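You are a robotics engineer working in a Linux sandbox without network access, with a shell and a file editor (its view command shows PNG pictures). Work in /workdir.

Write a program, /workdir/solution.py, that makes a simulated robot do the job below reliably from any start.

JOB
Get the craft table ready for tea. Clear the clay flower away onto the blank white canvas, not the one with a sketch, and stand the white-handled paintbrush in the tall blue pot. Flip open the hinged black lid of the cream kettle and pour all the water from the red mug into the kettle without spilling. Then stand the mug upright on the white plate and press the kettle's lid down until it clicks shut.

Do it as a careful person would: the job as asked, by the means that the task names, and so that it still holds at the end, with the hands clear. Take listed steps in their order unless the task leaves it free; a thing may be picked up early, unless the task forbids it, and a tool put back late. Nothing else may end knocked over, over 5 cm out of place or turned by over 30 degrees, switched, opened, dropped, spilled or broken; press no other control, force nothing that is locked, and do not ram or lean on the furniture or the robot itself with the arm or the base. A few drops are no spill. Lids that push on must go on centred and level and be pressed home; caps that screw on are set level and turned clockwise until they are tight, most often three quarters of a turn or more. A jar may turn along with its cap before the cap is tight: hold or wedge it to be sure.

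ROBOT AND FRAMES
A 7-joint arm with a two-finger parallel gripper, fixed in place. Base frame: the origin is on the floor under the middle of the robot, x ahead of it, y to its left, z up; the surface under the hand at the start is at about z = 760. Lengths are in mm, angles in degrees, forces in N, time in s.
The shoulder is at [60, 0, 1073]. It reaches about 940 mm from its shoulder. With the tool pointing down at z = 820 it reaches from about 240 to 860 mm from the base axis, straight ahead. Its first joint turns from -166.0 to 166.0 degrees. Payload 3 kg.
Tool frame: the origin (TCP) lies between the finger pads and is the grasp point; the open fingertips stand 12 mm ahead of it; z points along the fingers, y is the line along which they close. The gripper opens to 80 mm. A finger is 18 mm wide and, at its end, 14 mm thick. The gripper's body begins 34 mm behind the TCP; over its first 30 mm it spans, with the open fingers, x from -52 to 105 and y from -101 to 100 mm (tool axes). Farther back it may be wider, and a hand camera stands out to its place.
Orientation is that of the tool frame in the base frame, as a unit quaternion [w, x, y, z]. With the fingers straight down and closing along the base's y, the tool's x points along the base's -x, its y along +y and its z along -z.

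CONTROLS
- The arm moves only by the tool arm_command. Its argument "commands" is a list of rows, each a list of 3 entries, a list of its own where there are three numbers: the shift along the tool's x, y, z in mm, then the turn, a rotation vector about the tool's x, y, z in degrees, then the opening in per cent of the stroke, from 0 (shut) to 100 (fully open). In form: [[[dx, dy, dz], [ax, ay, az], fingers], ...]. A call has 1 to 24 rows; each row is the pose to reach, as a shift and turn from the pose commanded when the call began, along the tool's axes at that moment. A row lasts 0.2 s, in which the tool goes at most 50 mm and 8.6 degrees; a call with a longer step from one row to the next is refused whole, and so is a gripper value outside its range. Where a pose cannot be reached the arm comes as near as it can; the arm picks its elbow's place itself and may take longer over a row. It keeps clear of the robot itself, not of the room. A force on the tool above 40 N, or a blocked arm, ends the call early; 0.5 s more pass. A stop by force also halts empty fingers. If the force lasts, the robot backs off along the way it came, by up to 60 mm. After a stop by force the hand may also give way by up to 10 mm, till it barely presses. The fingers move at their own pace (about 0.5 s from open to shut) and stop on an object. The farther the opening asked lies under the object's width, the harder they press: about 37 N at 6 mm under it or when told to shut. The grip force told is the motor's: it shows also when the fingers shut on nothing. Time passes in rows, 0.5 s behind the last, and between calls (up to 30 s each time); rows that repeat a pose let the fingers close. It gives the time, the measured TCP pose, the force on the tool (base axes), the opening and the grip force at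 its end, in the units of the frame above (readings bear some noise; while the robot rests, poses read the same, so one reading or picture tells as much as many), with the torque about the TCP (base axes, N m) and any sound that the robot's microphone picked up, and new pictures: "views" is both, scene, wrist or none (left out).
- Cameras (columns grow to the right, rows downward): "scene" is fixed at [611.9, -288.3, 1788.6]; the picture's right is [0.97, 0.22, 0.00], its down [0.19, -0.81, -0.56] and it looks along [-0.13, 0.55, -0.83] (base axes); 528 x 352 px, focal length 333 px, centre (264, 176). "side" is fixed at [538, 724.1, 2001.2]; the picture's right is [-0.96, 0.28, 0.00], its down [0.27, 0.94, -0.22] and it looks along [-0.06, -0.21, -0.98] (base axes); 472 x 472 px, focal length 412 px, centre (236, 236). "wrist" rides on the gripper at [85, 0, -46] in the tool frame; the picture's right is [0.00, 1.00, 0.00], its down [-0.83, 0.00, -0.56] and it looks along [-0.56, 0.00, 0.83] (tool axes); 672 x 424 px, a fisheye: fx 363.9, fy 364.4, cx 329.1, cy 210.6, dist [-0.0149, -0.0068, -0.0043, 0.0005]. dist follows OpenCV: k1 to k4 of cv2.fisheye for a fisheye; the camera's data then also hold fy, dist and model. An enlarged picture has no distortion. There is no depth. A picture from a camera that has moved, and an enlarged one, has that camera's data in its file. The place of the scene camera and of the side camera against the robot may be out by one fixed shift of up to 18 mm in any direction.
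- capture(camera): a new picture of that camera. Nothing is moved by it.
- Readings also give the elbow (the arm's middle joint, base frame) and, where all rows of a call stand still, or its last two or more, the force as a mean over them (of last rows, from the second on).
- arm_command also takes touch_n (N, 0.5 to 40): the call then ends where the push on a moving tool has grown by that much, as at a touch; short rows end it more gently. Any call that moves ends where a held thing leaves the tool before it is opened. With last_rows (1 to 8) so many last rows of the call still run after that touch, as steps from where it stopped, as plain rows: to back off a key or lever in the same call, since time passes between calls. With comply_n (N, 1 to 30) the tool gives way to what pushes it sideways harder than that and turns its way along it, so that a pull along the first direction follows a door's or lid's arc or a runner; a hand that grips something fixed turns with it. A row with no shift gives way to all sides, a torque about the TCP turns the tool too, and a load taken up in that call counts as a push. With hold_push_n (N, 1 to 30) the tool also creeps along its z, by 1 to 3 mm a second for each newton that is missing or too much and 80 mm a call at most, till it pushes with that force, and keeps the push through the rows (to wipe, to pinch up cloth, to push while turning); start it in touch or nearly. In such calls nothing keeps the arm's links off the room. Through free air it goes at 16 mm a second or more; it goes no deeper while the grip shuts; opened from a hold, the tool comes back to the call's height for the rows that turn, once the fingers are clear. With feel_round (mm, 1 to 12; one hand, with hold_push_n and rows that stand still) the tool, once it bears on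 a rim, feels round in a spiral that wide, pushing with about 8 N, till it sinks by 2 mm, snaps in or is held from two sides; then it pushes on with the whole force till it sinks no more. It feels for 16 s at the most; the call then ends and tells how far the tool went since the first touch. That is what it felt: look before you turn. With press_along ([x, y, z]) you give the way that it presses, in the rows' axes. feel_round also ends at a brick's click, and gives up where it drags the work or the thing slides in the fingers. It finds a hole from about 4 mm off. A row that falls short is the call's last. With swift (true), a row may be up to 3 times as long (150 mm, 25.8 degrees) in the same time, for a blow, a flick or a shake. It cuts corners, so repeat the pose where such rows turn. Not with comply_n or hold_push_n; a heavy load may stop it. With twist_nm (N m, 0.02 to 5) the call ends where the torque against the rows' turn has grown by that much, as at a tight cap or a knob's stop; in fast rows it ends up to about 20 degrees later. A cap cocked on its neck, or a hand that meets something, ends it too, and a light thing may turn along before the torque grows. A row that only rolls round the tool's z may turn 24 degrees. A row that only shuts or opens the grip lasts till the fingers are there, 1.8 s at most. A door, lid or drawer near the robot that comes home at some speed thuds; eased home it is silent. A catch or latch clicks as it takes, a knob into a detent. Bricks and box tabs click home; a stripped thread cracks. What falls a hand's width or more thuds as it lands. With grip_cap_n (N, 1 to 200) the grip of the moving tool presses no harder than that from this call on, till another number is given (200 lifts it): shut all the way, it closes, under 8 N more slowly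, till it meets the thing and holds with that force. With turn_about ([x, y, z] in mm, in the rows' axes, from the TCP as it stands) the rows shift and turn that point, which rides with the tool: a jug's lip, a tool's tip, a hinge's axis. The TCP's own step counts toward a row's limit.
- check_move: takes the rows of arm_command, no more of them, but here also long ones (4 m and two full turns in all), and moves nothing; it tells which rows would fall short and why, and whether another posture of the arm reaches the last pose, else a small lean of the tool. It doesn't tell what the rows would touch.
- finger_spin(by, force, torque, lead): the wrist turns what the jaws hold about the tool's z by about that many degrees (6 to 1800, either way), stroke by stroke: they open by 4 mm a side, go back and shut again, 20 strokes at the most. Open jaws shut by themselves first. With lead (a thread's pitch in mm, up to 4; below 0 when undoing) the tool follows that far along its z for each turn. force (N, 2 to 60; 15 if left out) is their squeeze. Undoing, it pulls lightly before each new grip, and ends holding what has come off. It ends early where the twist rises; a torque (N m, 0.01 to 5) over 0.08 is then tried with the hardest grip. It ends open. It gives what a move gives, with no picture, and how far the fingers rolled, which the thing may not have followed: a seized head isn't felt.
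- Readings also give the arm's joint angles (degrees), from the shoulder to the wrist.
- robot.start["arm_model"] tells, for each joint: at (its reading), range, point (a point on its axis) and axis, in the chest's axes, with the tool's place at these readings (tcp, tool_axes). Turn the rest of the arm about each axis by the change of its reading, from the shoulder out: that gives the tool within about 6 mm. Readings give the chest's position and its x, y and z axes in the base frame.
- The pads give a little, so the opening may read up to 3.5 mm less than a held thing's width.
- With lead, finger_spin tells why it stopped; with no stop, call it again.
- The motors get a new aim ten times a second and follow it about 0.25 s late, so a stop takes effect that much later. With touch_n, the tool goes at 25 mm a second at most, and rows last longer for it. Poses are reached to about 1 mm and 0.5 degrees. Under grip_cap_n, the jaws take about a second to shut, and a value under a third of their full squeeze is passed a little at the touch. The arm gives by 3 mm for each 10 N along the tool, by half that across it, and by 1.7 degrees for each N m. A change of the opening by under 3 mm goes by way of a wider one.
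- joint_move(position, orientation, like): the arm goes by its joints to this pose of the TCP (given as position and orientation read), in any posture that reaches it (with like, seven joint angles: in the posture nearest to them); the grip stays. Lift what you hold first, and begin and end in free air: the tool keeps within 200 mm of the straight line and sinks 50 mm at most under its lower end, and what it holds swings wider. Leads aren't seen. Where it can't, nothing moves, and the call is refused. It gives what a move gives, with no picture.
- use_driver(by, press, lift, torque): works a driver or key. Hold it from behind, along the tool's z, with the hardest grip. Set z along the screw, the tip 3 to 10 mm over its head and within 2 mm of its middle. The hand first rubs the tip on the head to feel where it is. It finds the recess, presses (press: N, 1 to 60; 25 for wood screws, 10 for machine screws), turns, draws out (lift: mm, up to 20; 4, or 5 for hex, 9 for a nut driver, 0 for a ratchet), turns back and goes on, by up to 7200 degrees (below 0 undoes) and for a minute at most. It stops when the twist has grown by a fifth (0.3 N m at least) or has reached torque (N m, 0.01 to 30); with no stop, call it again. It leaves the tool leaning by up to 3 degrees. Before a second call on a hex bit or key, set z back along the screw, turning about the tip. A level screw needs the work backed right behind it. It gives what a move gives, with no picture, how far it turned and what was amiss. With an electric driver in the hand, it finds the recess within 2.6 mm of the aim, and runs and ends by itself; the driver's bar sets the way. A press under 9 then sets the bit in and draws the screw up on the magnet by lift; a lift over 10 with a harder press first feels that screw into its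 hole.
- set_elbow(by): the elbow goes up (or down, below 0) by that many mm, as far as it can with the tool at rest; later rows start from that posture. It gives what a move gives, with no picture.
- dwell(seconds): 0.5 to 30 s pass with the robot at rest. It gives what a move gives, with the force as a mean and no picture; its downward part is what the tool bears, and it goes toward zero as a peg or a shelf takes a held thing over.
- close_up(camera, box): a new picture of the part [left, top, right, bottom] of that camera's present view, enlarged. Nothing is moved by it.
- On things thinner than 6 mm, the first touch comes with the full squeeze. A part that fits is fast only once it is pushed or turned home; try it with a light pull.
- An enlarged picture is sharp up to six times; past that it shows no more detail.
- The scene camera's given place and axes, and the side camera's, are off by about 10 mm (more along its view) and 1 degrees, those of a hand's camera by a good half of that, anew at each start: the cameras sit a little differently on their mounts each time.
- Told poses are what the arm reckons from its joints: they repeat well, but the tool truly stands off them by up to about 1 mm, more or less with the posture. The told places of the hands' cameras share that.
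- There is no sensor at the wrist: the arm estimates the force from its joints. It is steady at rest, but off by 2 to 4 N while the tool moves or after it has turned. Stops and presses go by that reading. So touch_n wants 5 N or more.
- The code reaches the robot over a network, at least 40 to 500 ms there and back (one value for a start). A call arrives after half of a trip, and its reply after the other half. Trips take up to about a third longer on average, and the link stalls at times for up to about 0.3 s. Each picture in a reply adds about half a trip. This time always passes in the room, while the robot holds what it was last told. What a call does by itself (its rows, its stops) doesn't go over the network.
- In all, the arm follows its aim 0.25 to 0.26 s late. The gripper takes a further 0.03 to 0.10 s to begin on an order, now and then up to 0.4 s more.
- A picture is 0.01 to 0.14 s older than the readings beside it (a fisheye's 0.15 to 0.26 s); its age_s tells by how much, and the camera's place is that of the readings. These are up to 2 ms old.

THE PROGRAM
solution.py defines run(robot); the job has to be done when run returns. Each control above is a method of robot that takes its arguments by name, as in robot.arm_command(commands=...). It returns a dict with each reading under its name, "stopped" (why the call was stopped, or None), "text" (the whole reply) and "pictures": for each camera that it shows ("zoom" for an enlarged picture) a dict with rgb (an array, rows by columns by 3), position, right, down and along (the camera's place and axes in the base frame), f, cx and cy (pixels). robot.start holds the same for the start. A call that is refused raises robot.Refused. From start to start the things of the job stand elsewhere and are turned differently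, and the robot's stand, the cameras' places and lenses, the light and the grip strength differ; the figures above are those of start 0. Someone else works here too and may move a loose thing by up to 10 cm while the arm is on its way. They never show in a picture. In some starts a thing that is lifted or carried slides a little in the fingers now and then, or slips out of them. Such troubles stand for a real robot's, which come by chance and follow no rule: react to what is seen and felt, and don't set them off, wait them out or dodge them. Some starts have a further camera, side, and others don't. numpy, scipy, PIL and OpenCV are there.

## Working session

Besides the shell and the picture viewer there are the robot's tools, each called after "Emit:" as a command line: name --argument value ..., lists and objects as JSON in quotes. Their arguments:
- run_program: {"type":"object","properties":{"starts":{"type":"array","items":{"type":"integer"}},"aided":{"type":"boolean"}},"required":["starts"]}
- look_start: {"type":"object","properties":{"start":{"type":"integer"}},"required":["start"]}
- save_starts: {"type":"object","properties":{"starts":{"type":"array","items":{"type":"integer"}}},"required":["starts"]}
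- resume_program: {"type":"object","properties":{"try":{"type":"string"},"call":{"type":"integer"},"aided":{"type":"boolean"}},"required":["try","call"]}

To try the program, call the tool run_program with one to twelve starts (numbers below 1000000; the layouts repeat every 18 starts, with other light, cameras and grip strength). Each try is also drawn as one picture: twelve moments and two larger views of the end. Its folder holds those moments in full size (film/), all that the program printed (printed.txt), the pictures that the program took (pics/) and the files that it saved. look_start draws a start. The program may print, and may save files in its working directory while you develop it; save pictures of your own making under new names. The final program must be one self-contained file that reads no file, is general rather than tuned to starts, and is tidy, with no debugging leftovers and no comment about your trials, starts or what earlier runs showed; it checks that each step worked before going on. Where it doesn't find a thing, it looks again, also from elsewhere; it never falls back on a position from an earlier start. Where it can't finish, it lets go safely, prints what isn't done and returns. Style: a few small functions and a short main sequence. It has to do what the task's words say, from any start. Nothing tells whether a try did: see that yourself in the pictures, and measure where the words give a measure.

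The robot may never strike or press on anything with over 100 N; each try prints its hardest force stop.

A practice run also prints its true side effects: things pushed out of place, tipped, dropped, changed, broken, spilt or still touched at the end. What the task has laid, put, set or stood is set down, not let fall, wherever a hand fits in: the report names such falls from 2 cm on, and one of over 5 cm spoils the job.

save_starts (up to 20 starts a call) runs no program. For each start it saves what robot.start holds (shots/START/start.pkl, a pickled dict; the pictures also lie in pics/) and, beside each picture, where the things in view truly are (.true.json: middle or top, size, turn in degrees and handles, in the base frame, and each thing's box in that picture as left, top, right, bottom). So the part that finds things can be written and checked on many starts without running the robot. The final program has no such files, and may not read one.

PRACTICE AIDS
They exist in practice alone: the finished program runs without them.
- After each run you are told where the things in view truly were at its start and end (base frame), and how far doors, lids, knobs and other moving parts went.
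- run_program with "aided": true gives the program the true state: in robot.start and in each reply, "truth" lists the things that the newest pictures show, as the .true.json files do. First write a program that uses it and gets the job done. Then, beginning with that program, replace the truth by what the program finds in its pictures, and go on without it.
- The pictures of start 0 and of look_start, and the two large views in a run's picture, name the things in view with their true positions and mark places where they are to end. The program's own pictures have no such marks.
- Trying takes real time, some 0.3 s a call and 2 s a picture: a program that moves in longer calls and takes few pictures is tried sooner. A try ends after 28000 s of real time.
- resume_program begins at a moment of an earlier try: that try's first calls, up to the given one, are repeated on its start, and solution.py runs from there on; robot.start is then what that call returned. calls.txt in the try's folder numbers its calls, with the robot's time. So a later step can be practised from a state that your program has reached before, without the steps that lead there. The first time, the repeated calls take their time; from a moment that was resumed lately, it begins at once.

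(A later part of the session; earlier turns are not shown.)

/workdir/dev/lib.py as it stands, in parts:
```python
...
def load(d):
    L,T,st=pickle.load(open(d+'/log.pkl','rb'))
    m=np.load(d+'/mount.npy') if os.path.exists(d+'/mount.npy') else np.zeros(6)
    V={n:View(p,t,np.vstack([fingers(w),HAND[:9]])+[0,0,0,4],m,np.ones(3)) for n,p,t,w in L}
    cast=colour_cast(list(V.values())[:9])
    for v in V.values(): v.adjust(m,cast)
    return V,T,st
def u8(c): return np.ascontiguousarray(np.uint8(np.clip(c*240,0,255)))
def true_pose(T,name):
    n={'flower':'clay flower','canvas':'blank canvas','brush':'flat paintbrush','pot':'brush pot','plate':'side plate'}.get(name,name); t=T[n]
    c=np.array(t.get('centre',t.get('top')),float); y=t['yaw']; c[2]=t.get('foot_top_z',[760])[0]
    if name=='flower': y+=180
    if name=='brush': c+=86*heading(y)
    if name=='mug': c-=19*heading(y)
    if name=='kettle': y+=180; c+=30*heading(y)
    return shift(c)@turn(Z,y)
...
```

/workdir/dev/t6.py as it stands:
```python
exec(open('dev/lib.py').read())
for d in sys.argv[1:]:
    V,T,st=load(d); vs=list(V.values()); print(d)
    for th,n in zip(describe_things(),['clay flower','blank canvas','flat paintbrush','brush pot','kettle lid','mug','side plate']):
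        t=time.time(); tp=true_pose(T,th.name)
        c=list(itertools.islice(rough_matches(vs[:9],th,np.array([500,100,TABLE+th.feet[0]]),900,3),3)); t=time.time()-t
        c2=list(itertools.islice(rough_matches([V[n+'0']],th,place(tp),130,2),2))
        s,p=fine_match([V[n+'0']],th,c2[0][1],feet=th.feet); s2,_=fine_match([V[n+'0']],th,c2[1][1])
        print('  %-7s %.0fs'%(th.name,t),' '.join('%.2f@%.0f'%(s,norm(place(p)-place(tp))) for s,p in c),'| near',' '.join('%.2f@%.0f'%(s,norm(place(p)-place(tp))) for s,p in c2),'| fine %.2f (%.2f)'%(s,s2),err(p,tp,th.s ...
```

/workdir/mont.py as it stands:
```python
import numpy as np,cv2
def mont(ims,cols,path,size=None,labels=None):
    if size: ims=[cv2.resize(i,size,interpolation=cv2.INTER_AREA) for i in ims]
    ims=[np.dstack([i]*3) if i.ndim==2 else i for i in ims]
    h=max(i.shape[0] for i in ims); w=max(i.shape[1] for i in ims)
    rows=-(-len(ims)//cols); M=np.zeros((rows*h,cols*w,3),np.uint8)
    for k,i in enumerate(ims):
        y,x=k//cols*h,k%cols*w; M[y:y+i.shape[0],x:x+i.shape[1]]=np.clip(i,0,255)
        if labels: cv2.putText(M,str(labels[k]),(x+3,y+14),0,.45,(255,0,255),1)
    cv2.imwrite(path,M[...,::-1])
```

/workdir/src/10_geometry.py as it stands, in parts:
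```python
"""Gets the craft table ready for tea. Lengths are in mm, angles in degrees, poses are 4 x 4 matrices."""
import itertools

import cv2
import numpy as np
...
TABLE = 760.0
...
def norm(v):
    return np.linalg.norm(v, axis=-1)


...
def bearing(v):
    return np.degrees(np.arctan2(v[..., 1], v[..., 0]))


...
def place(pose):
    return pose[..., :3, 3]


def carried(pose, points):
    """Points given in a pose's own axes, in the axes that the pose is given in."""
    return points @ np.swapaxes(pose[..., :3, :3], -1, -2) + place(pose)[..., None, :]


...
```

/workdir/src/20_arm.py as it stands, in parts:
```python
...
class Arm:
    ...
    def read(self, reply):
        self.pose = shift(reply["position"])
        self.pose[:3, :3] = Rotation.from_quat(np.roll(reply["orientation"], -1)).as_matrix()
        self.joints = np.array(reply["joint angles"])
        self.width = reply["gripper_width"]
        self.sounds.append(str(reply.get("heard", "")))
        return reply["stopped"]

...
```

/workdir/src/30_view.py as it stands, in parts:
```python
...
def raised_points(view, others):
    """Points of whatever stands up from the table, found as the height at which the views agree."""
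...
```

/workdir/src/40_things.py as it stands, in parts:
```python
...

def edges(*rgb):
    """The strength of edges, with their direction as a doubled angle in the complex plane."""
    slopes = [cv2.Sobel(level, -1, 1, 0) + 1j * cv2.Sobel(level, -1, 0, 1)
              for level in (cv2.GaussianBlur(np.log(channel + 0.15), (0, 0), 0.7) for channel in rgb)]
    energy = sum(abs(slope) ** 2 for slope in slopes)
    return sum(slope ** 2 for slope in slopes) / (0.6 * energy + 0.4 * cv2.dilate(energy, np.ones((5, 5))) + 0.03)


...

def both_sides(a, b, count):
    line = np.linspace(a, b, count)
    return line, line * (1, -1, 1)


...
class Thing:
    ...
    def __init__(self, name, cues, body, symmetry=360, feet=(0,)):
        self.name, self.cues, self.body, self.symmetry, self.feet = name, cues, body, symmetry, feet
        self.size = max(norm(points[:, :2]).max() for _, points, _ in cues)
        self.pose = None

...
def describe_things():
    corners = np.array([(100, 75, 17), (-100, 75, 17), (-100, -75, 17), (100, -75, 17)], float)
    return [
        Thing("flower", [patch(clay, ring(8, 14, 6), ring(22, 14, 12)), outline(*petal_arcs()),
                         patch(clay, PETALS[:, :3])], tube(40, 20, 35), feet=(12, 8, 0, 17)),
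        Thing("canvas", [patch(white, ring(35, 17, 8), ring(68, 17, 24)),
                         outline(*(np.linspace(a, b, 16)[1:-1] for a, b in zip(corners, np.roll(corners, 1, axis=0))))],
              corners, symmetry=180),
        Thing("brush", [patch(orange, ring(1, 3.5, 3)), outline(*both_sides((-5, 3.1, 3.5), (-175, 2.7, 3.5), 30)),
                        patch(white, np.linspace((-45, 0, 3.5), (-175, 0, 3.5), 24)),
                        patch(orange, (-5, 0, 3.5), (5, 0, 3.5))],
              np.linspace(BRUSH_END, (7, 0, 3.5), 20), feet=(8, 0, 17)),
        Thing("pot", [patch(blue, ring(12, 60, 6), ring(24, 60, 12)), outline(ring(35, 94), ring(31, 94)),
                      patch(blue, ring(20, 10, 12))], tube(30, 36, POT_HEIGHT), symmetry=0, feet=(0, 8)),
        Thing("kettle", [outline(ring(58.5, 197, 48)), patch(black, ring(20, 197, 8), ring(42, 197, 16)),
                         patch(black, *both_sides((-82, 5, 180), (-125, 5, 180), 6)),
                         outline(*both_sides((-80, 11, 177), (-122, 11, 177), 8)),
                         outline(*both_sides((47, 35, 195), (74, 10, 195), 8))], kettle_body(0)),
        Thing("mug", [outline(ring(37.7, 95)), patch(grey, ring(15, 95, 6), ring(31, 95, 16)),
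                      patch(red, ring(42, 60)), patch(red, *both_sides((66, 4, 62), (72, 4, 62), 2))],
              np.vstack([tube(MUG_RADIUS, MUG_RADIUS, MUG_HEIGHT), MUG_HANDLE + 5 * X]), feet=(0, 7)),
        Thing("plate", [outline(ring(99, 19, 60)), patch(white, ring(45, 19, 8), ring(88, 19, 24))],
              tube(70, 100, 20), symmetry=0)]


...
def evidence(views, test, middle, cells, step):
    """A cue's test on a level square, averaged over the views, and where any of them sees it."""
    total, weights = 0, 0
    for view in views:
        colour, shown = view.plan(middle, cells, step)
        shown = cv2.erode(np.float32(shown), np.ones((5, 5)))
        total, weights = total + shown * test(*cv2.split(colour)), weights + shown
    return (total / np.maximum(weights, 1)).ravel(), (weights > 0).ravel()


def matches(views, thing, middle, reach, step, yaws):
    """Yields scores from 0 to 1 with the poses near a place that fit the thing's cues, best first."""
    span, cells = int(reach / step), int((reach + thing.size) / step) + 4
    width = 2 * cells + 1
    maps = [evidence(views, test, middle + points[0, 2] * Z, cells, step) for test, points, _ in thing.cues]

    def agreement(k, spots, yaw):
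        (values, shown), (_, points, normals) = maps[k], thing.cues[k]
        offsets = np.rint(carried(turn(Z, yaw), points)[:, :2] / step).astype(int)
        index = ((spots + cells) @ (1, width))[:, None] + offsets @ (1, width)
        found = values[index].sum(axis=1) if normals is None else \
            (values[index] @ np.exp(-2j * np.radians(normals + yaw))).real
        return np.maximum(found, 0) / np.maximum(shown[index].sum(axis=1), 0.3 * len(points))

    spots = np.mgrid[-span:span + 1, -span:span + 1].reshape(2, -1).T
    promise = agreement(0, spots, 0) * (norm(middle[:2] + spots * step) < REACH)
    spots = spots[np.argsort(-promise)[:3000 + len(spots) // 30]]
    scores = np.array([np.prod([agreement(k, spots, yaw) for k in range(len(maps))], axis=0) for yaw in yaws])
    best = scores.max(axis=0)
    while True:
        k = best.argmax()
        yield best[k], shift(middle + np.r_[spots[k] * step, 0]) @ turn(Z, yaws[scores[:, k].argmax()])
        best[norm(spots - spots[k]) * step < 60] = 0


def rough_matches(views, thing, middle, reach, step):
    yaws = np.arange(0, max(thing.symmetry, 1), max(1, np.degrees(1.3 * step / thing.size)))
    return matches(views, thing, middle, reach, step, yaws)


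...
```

```bash
cd /workdir && export OMP_NUM_THREADS=1 OPENBLAS_NUM_THREADS=1 && cat > dev/t9.py <<'E'
exec(open('dev/lib.py').read())
ims=[]
for d in sys.argv[1:]:
    V,T,st=load(d); vs=list(V.values())[:9]; mid=np.array([500,100,TABLE+10])
    im=u8(np.dstack([evidence(vs,lambda *c:c[k],mid,300,3)[0].reshape(601,601) for k in range(3)]))
    for th in describe_things():
        if th.name not in('brush','kettle','plate'): continue
        for k,(s,p) in enumerate(itertools.islice(rough_matches(vs,th,np.array([500,100,TABLE+th.feet[0]]),900,3),3)):
            for _,pts,_ in th.cues:
                for q in (carried(p,pts)-mid)/3+300: cv2.circle(im,(int(q[0]),int(q[1])),0,[(255,0,0),(0,255,0),(0,0,255)][k],1)
    ims.append(im)
mont(ims,3,'v/a.png')
E
python dev/t9.py runs/006_start{11,16,17}
```

```text
(no output)
```

View /workdir/v/a.png

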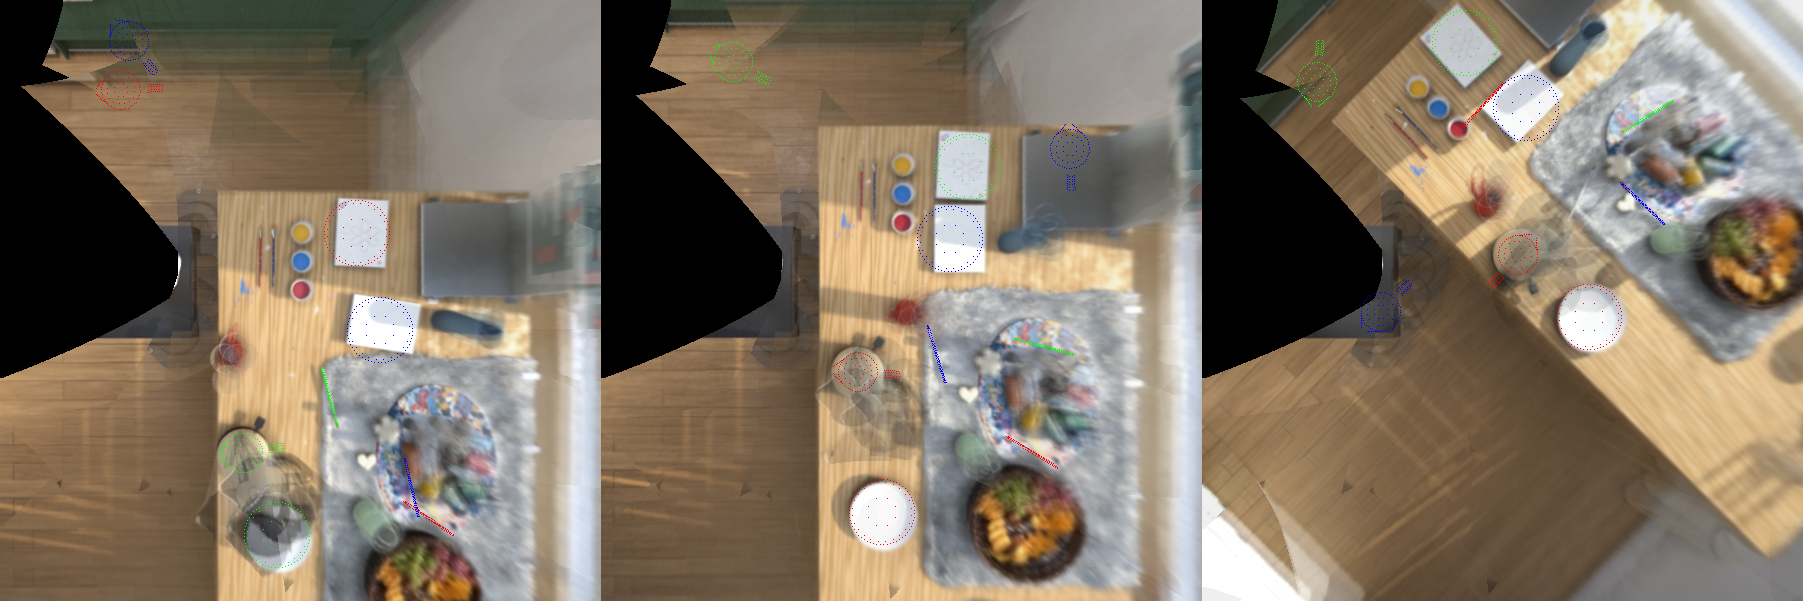

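```bash
cd /workdir && export OMP_NUM_THREADS=1 OPENBLAS_NUM_THREADS=1 && python - <<'E'
p='src/40_things.py'; s=open(p).read()
a=s.index('def edges'); b=s.index('def both_sides')
s=s[:a]+'''def slope(channel):
    level = cv2.GaussianBlur(np.log(channel + 0.15), (0, 0), 0.7)
    return cv2.Sobel(level, -1, 1, 0) + 1j * cv2.Sobel(level, -1, 0, 1)


def edges(*rgb):
    """The strength of edges, with their direction as a doubled angle in the complex plane."""
    slopes = [slope(channel) for channel in rgb]
    energy = sum(abs(s) ** 2 for s in slopes)
    return sum(s ** 2 for s in slopes) / (0.6 * energy + 0.4 * cv2.dilate(energy, np.ones((5, 5))) + 0.03)


def whitening(r, g, b):
    """The direction in which the picture gets whiter, in the complex plane."""
    rise = slope((g + b) / 2)
    return rise / (abs(rise) + 0.15)


Cue = namedtuple("Cue", "test points normals order")


def patch(colour, *points):
    """A cue: these points, all at one height, show this colour."""
    return Cue(colour, np.vstack(points), np.zeros(len(np.vstack(points))), 0)


def outline(*curves):
    """A cue: edges run along these curves, all at one height."""
    along = np.vstack([np.gradient(curve, axis=0) for curve in curves])
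    return Cue(edges, np.vstack(curves), bearing(along) + 90, 2)


def stripe(*sides):
    """A cue: a light stripe runs along the x axis between these lines."""
    return Cue(whitening, np.vstack(sides), -90 * np.sign(np.vstack(sides)[:, 1]), 1)


'''+s[b:]
s=s.replace("outline(*both_sides((-5, 3.1, 3.5), (-175, 2.7, 3.5), 30)),","outline(*both_sides((-5, 3.1, 3.5), (-175, 2.7, 3.5), 30)),\n                        stripe(*both_sides((-45, 3, 3.5), (-175, 2.7, 3.5), 20)),")
s=s.replace("for _, points, _ in cues)","for _, points, *_ in cues)")
s=s.replace("maps = [evidence(views, test, middle + points[0, 2] * Z, cells, step) for test, points, _ in thing.cues]","maps = [evidence(views, cue.test, middle + cue.points[0, 2] * Z, cells, step) for cue in thing.cues]")
s=s.replace("(_, points, normals) = maps","(_, points, normals, order) = maps")
s=s.replace('''        found = values[index].sum(axis=1) if normals is None else \\
            (values[index] @ np.exp(-2j * np.radians(normals + yaw))).real
''','''        found = (values[index] @ np.complex64(np.exp(-1j * order * np.radians(normals + yaw)))).real
''')
s=s.replace("np.maximum(weights, 1))","np.maximum(weights, max(1, len(views) / 3)))")
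open(p,'w').write(s)
p='src/10_geometry.py'; s=open(p).read()
s=s.replace("import itertools\n","import itertools\nfrom collections import namedtuple\n")
open(p,'w').write(s)
E
cat > dev/t10.py <<'E'
exec(open('dev/lib.py').read())
ims=[]
for d in sys.argv[1:]:
    V,T,st=load(d); vs=list(V.values())[:9]; mid=place(true_pose(T,'flower'))*[1,1,0]+[0,-80,TABLE+10]
    im=u8(.6*np.dstack([evidence(vs,lambda *c:c[k],mid,250,2)[0].reshape(501,501) for k in range(3)]))
    t=time.time()
    P=np.vstack([raised_points(V[n+'0'],[V[n+'1'],V[n+'2']]+[min(vs,key=lambda v:norm(place(v.pose)-place(V[n+'0'].pose)))]) for n in('brush pot','clay flower')]); print(time.time()-t,len(P))
    P=P[np.argsort(P[:,2])]
    col=cv2.applyColorMap(np.uint8((P[:,2]-760)/310*255)[:,None],cv2.COLORMAP_JET)[:,0,::-1]
    for q,c in zip((P-mid)/2+250,col): cv2.circle(im,(int(q[0]),int(q[1])),1,c.tolist(),-1)
    ims.append(im)
mont(ims,3,'v/a.png')
E
(python dev/t6.py runs/006_start{2,7,11,12,16,17} | grep -E "brush|kettle" > v/o1.txt ) & python dev/t10.py runs/006_start{2,7,11,12,16,17}; wait; cat v/o1.txt
```

```text
2.2940986156463623 2684
1.91473388671875 2692
1.88303804397583 2868
1.9594132900238037 3476
1.8386058807373047 2196
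1.8032042980194092 1608
  brush   3s 0.09@2 0.03@223 0.02@245 | near 0.42@2 0.06@144 | fine 0.53 (0.06) (-1.2,-2.4,9|-0.3)
  kettle  2s 0.08@2 0.01@890 0.01@738 | near 0.05@4 0.01@180 | fine 0.08 (0.01) (0.8,0.0,0|2.0)
  brush   2s 0.09@2 0.05@347 0.02@110 | near 0.34@2 0.08@125 | fine 0.44 (0.05) (-2.4,0.4,9|0.0)
  kettle  2s 0.05@2 0.01@979 0.01@920 | near 0.11@2 0.00@111 | fine 0.15 (0.00) (-0.4,0.8,0|-0.4)
  brush   3s 0.15@1 0.05@307 0.02@229 | near 0.61@2 0.03@68 | fine 0.62 (0.02) (1.2,0.0,0|0.3)
  kettle  3s 0.03@3 0.01@860 0.01@828 | near 0.06@3 0.00@94 | fine 0.09 (0.00) (-1.2,-1.2,0|0.2)
  brush   3s 0.04@255 0.04@2 0.02@167 | near 0.31@2 0.03@67 | fine 0.38 (0.03) (1.2,2.4,0|-0.3)
  kettle  3s 0.05@3 0.01@913 0.01@726 | near 0.08@3 0.01@58 | fine 0.11 (0.00) (-0.4,2.8,0|-1.0)
  brush   3s 0.04@4 0.03@408 0.02@323 | near 0.48@2 0.06@99 | fine 0.50 (0.02) (1.6,-1.2,0|-0.3)
  kettle  3s 0.05@4 0.01@769 0.00@879 | near 0.09@4 0.01@68 | fine 0.11 (0.00) (1.6,2.4,0|-0.8)
  brush   3s 0.05@423 0.02@143 0.01@101 | near 0.28@2 0.05@165 | fine 0.33 (0.07) (0.8,0.4,0|0.0)
  kettle  3s 0.08@3 0.01@771 0.01@721 | near 0.11@2 0.00@63 | fine 0.09 (0.00) (1.6,0.4,0|-0.1)
```

View /workdir/v/a.png

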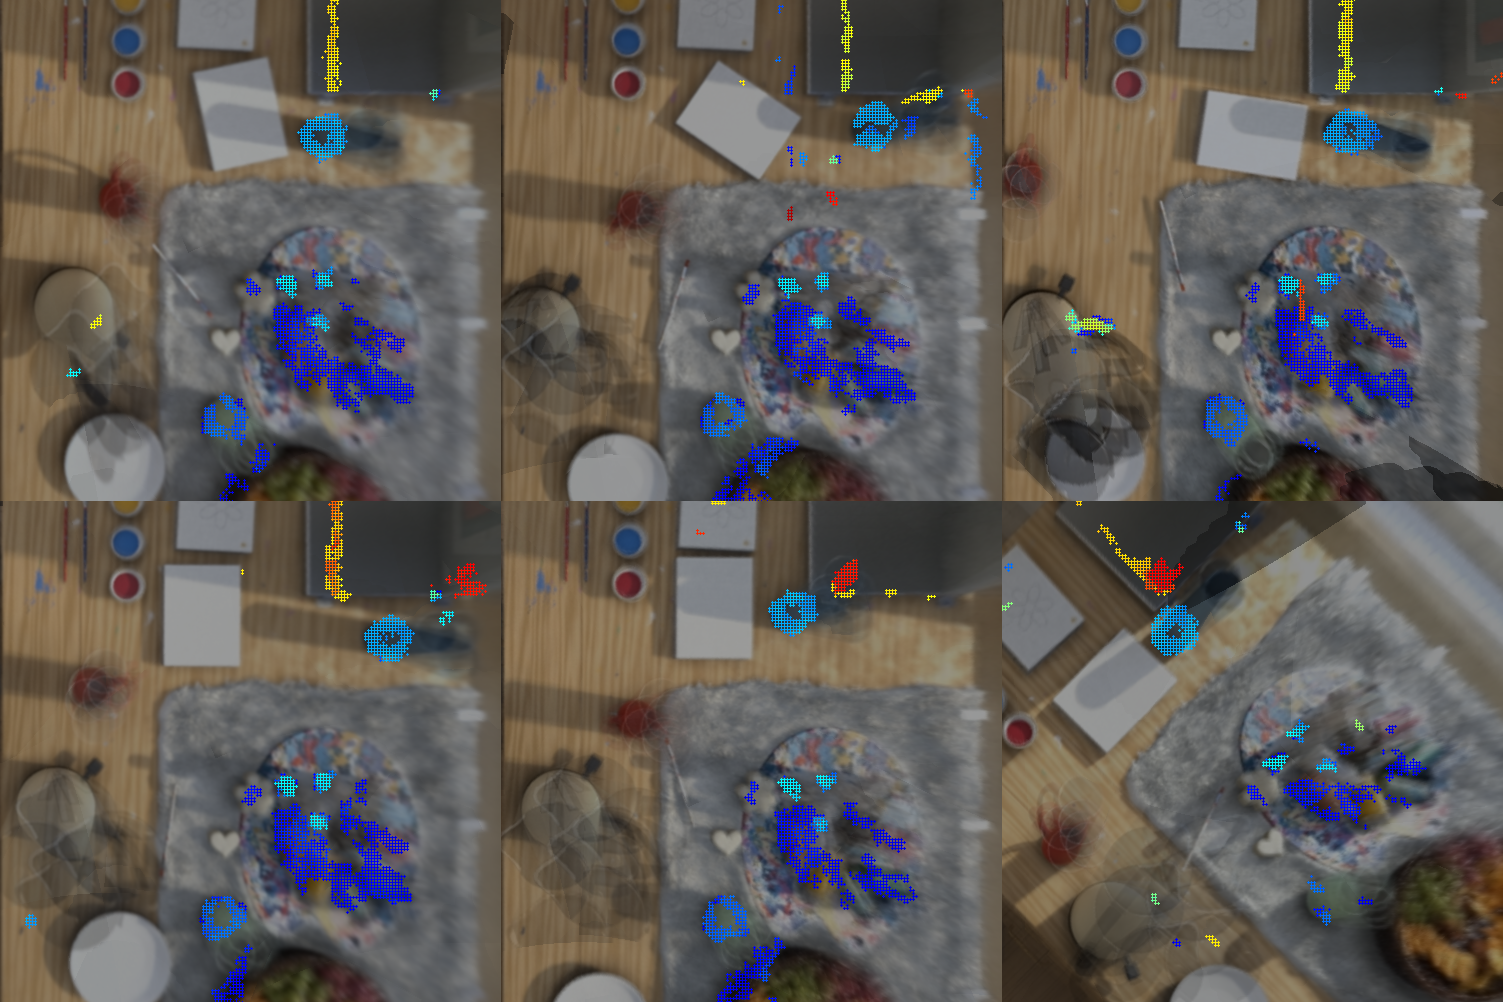

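```bash
cd /workdir && ls runs/004_start0/pics runs/005_start0/pics | grep png | tr '\n' ' ' && cat dev/e4.py && python - <<'E'
import glob,cv2
from mont import mont
fs=sorted(glob.glob('runs/005_start0/pics/*wrist.png'))
mont([cv2.imread(f)[...,::-1] for f in fs[:12]],4,'v/a.png',(400,252),[f[-13:-10] for f in fs[:12]])
E
```

```text
038_zoom.png 040_zoom.png 042_zoom.png 044_zoom.png 047_zoom.png 049_zoom.png 057_wrist.png 059_zoom.png 063_wrist.png 069_zoom.png 072_zoom.png 074_wrist.png 076_wrist.png 078_wrist.png 080_wrist.png 083_wrist.png 085_wrist.png 087_wrist.png 089_wrist.png 091_wrist.png 000_scene.png 000_side.png 000_wrist.png 002_zoom.png 005_zoom.png 013_wrist.png 018_wrist.png 023_wrist.png 026_wrist.png 028_wrist.png 036_wrist.png 040_wrist.png 042_wrist.png 046_wrist.png 049_wrist.png 052_zoom.png 054_wrist.png 061_wrist.png 066_wrist.png 068_wrist.png 070_wrist.png 072_wrist.png 074_wrist.png def jm(a,p,R,like=None):
    t=a.o['time']
    try:
        o=a.take(a.r.joint_move(position=list(map(float,p)),orientation=list(Rot.from_matrix(R).as_quat(scalar_first=True)),**({'like':like} if like else {})))
        note('jm',a.p-p,o['joint angles'],o['time']-t,o['stopped'],{k:v for k,v in o.items() if k not in KNOWN})
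    except a.r.Refused as e: note('refused',e)
def run(robot):
    a=Arm(robot); Z=np.array([0,0,1.])
    sc=robot.start['pictures']['scene']; c=sc['position']+sc['along']*720
    y=-sc['along']; z=sc['down']
    jm(a,c+z*90,np.column_stack([np.cross(-y,z),-y,z])); a.shot('hy','scene',[174,86,354,266])
    jm(a,c+z*90,np.column_stack([y,np.cross(z,y),z])); a.shot('hx','scene',[174,86,354,266])
    jm(a,[400,-300,1200],down(150),[-30,-10,0,110,0,80,-180])
    jm(a,[100,550,1200],down(0),[80,-10,0,110,0,80,80])
    jm(a,[500,200,1200],down(0),[70,-20,-50,110,0,80,20])
    jm(a,[500,200,1200],down(0),[20,-20,0,110,0,80,20])
    R=down(0,8); p=np.array([748,285,796.])
    a.go(p-R[:,2]*150,R,g=90); a.shot('f0'); a.go(p,step=20,hold=1); a.go(g=0,grip_cap_n=20); a.go(p-R[:,2]*130,step=20); tell(a.shot('f1'),'clay flower')
    a.go([694,-23,920]); a.go([694,-23,815]); a.go([694,-23,790],step=3,touch_n=6); tell(a.shot('f2'),'clay flower'); a.go(g=90,grip_cap_n=200); a.go(a.p+150*Z); tell(a.shot('f3'),'clay flower')
    d=np.array([.707,-.707,0]); R=down(-45,-30); b=np.array([615,217,772.])+25*d; p=b+[0,0,12]+d*2
    a.go(p+Z*100,R,g=35); a.shot('b0'); a.go(p+Z*10,step=20,hold=1); a.go(p-Z*8,step=2,touch_n=6); a.go(a.p+Z*1); a.go(g=0); p=a.p; a.go(p+Z*100,step=20); tell(a.shot('b1'),'flat paintbrush')
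    end=R.T@(np.array([615,217,772.])-93*d-p)
    a.go([620,100,1100]); R=down(0,60); P=np.array([941,11,764.])-R@end
    a.go([750,30,1100],R); a.shot('b2'); a.go(P+Z*120); tell(a.shot('b3'),'flat paintbrush'); a.go(P+Z*12,step=15); a.go(P-Z*5,step=3,touch_n=5); tell(a.shot('b4'),'flat paintbrush'); a.go(g=40); a.go(a.p-a.R[:,2]*80,step=20);  tell(a.shot('b5'),'flat paintbrush','brush pot')
    a.go([700,50,1100],down(0,30)); tell(a.shot('b6',box=[230,100,430,300]),'flat paintbrush','brush pot')
    K=np.array([416,350,959.]); u=np.array([1.,0,0]); ax=np.cross(u,Z); H=K-60*u
    def lid(t):
        R=rot(ax,t*35/82)@down(); return H+rot(ax,t)@(74.5*u+22*Z)-R[:,2]*3,R
    p,R=lid(0)
    a.go(p+[0,0,100],R,g=60); a.shot('k'); a.go(p,R,step=15); a.go(g=0,grip_cap_n=15)
    follow(a,[lid(t) for t in np.linspace(0,80,20)[1:]]); a.go(g=60); tell(a.shot('k1'),'kettle lid'); a.go(g=0)
    follow(a,[lid(t) for t in np.linspace(80,8,20)[1:]])
    for t in (6,4,2,0,-2): a.go(*lid(t)); tell(a.shot('k2'),'kettle lid')
    a.go(g=60); a.go(a.p+Z*100)
```

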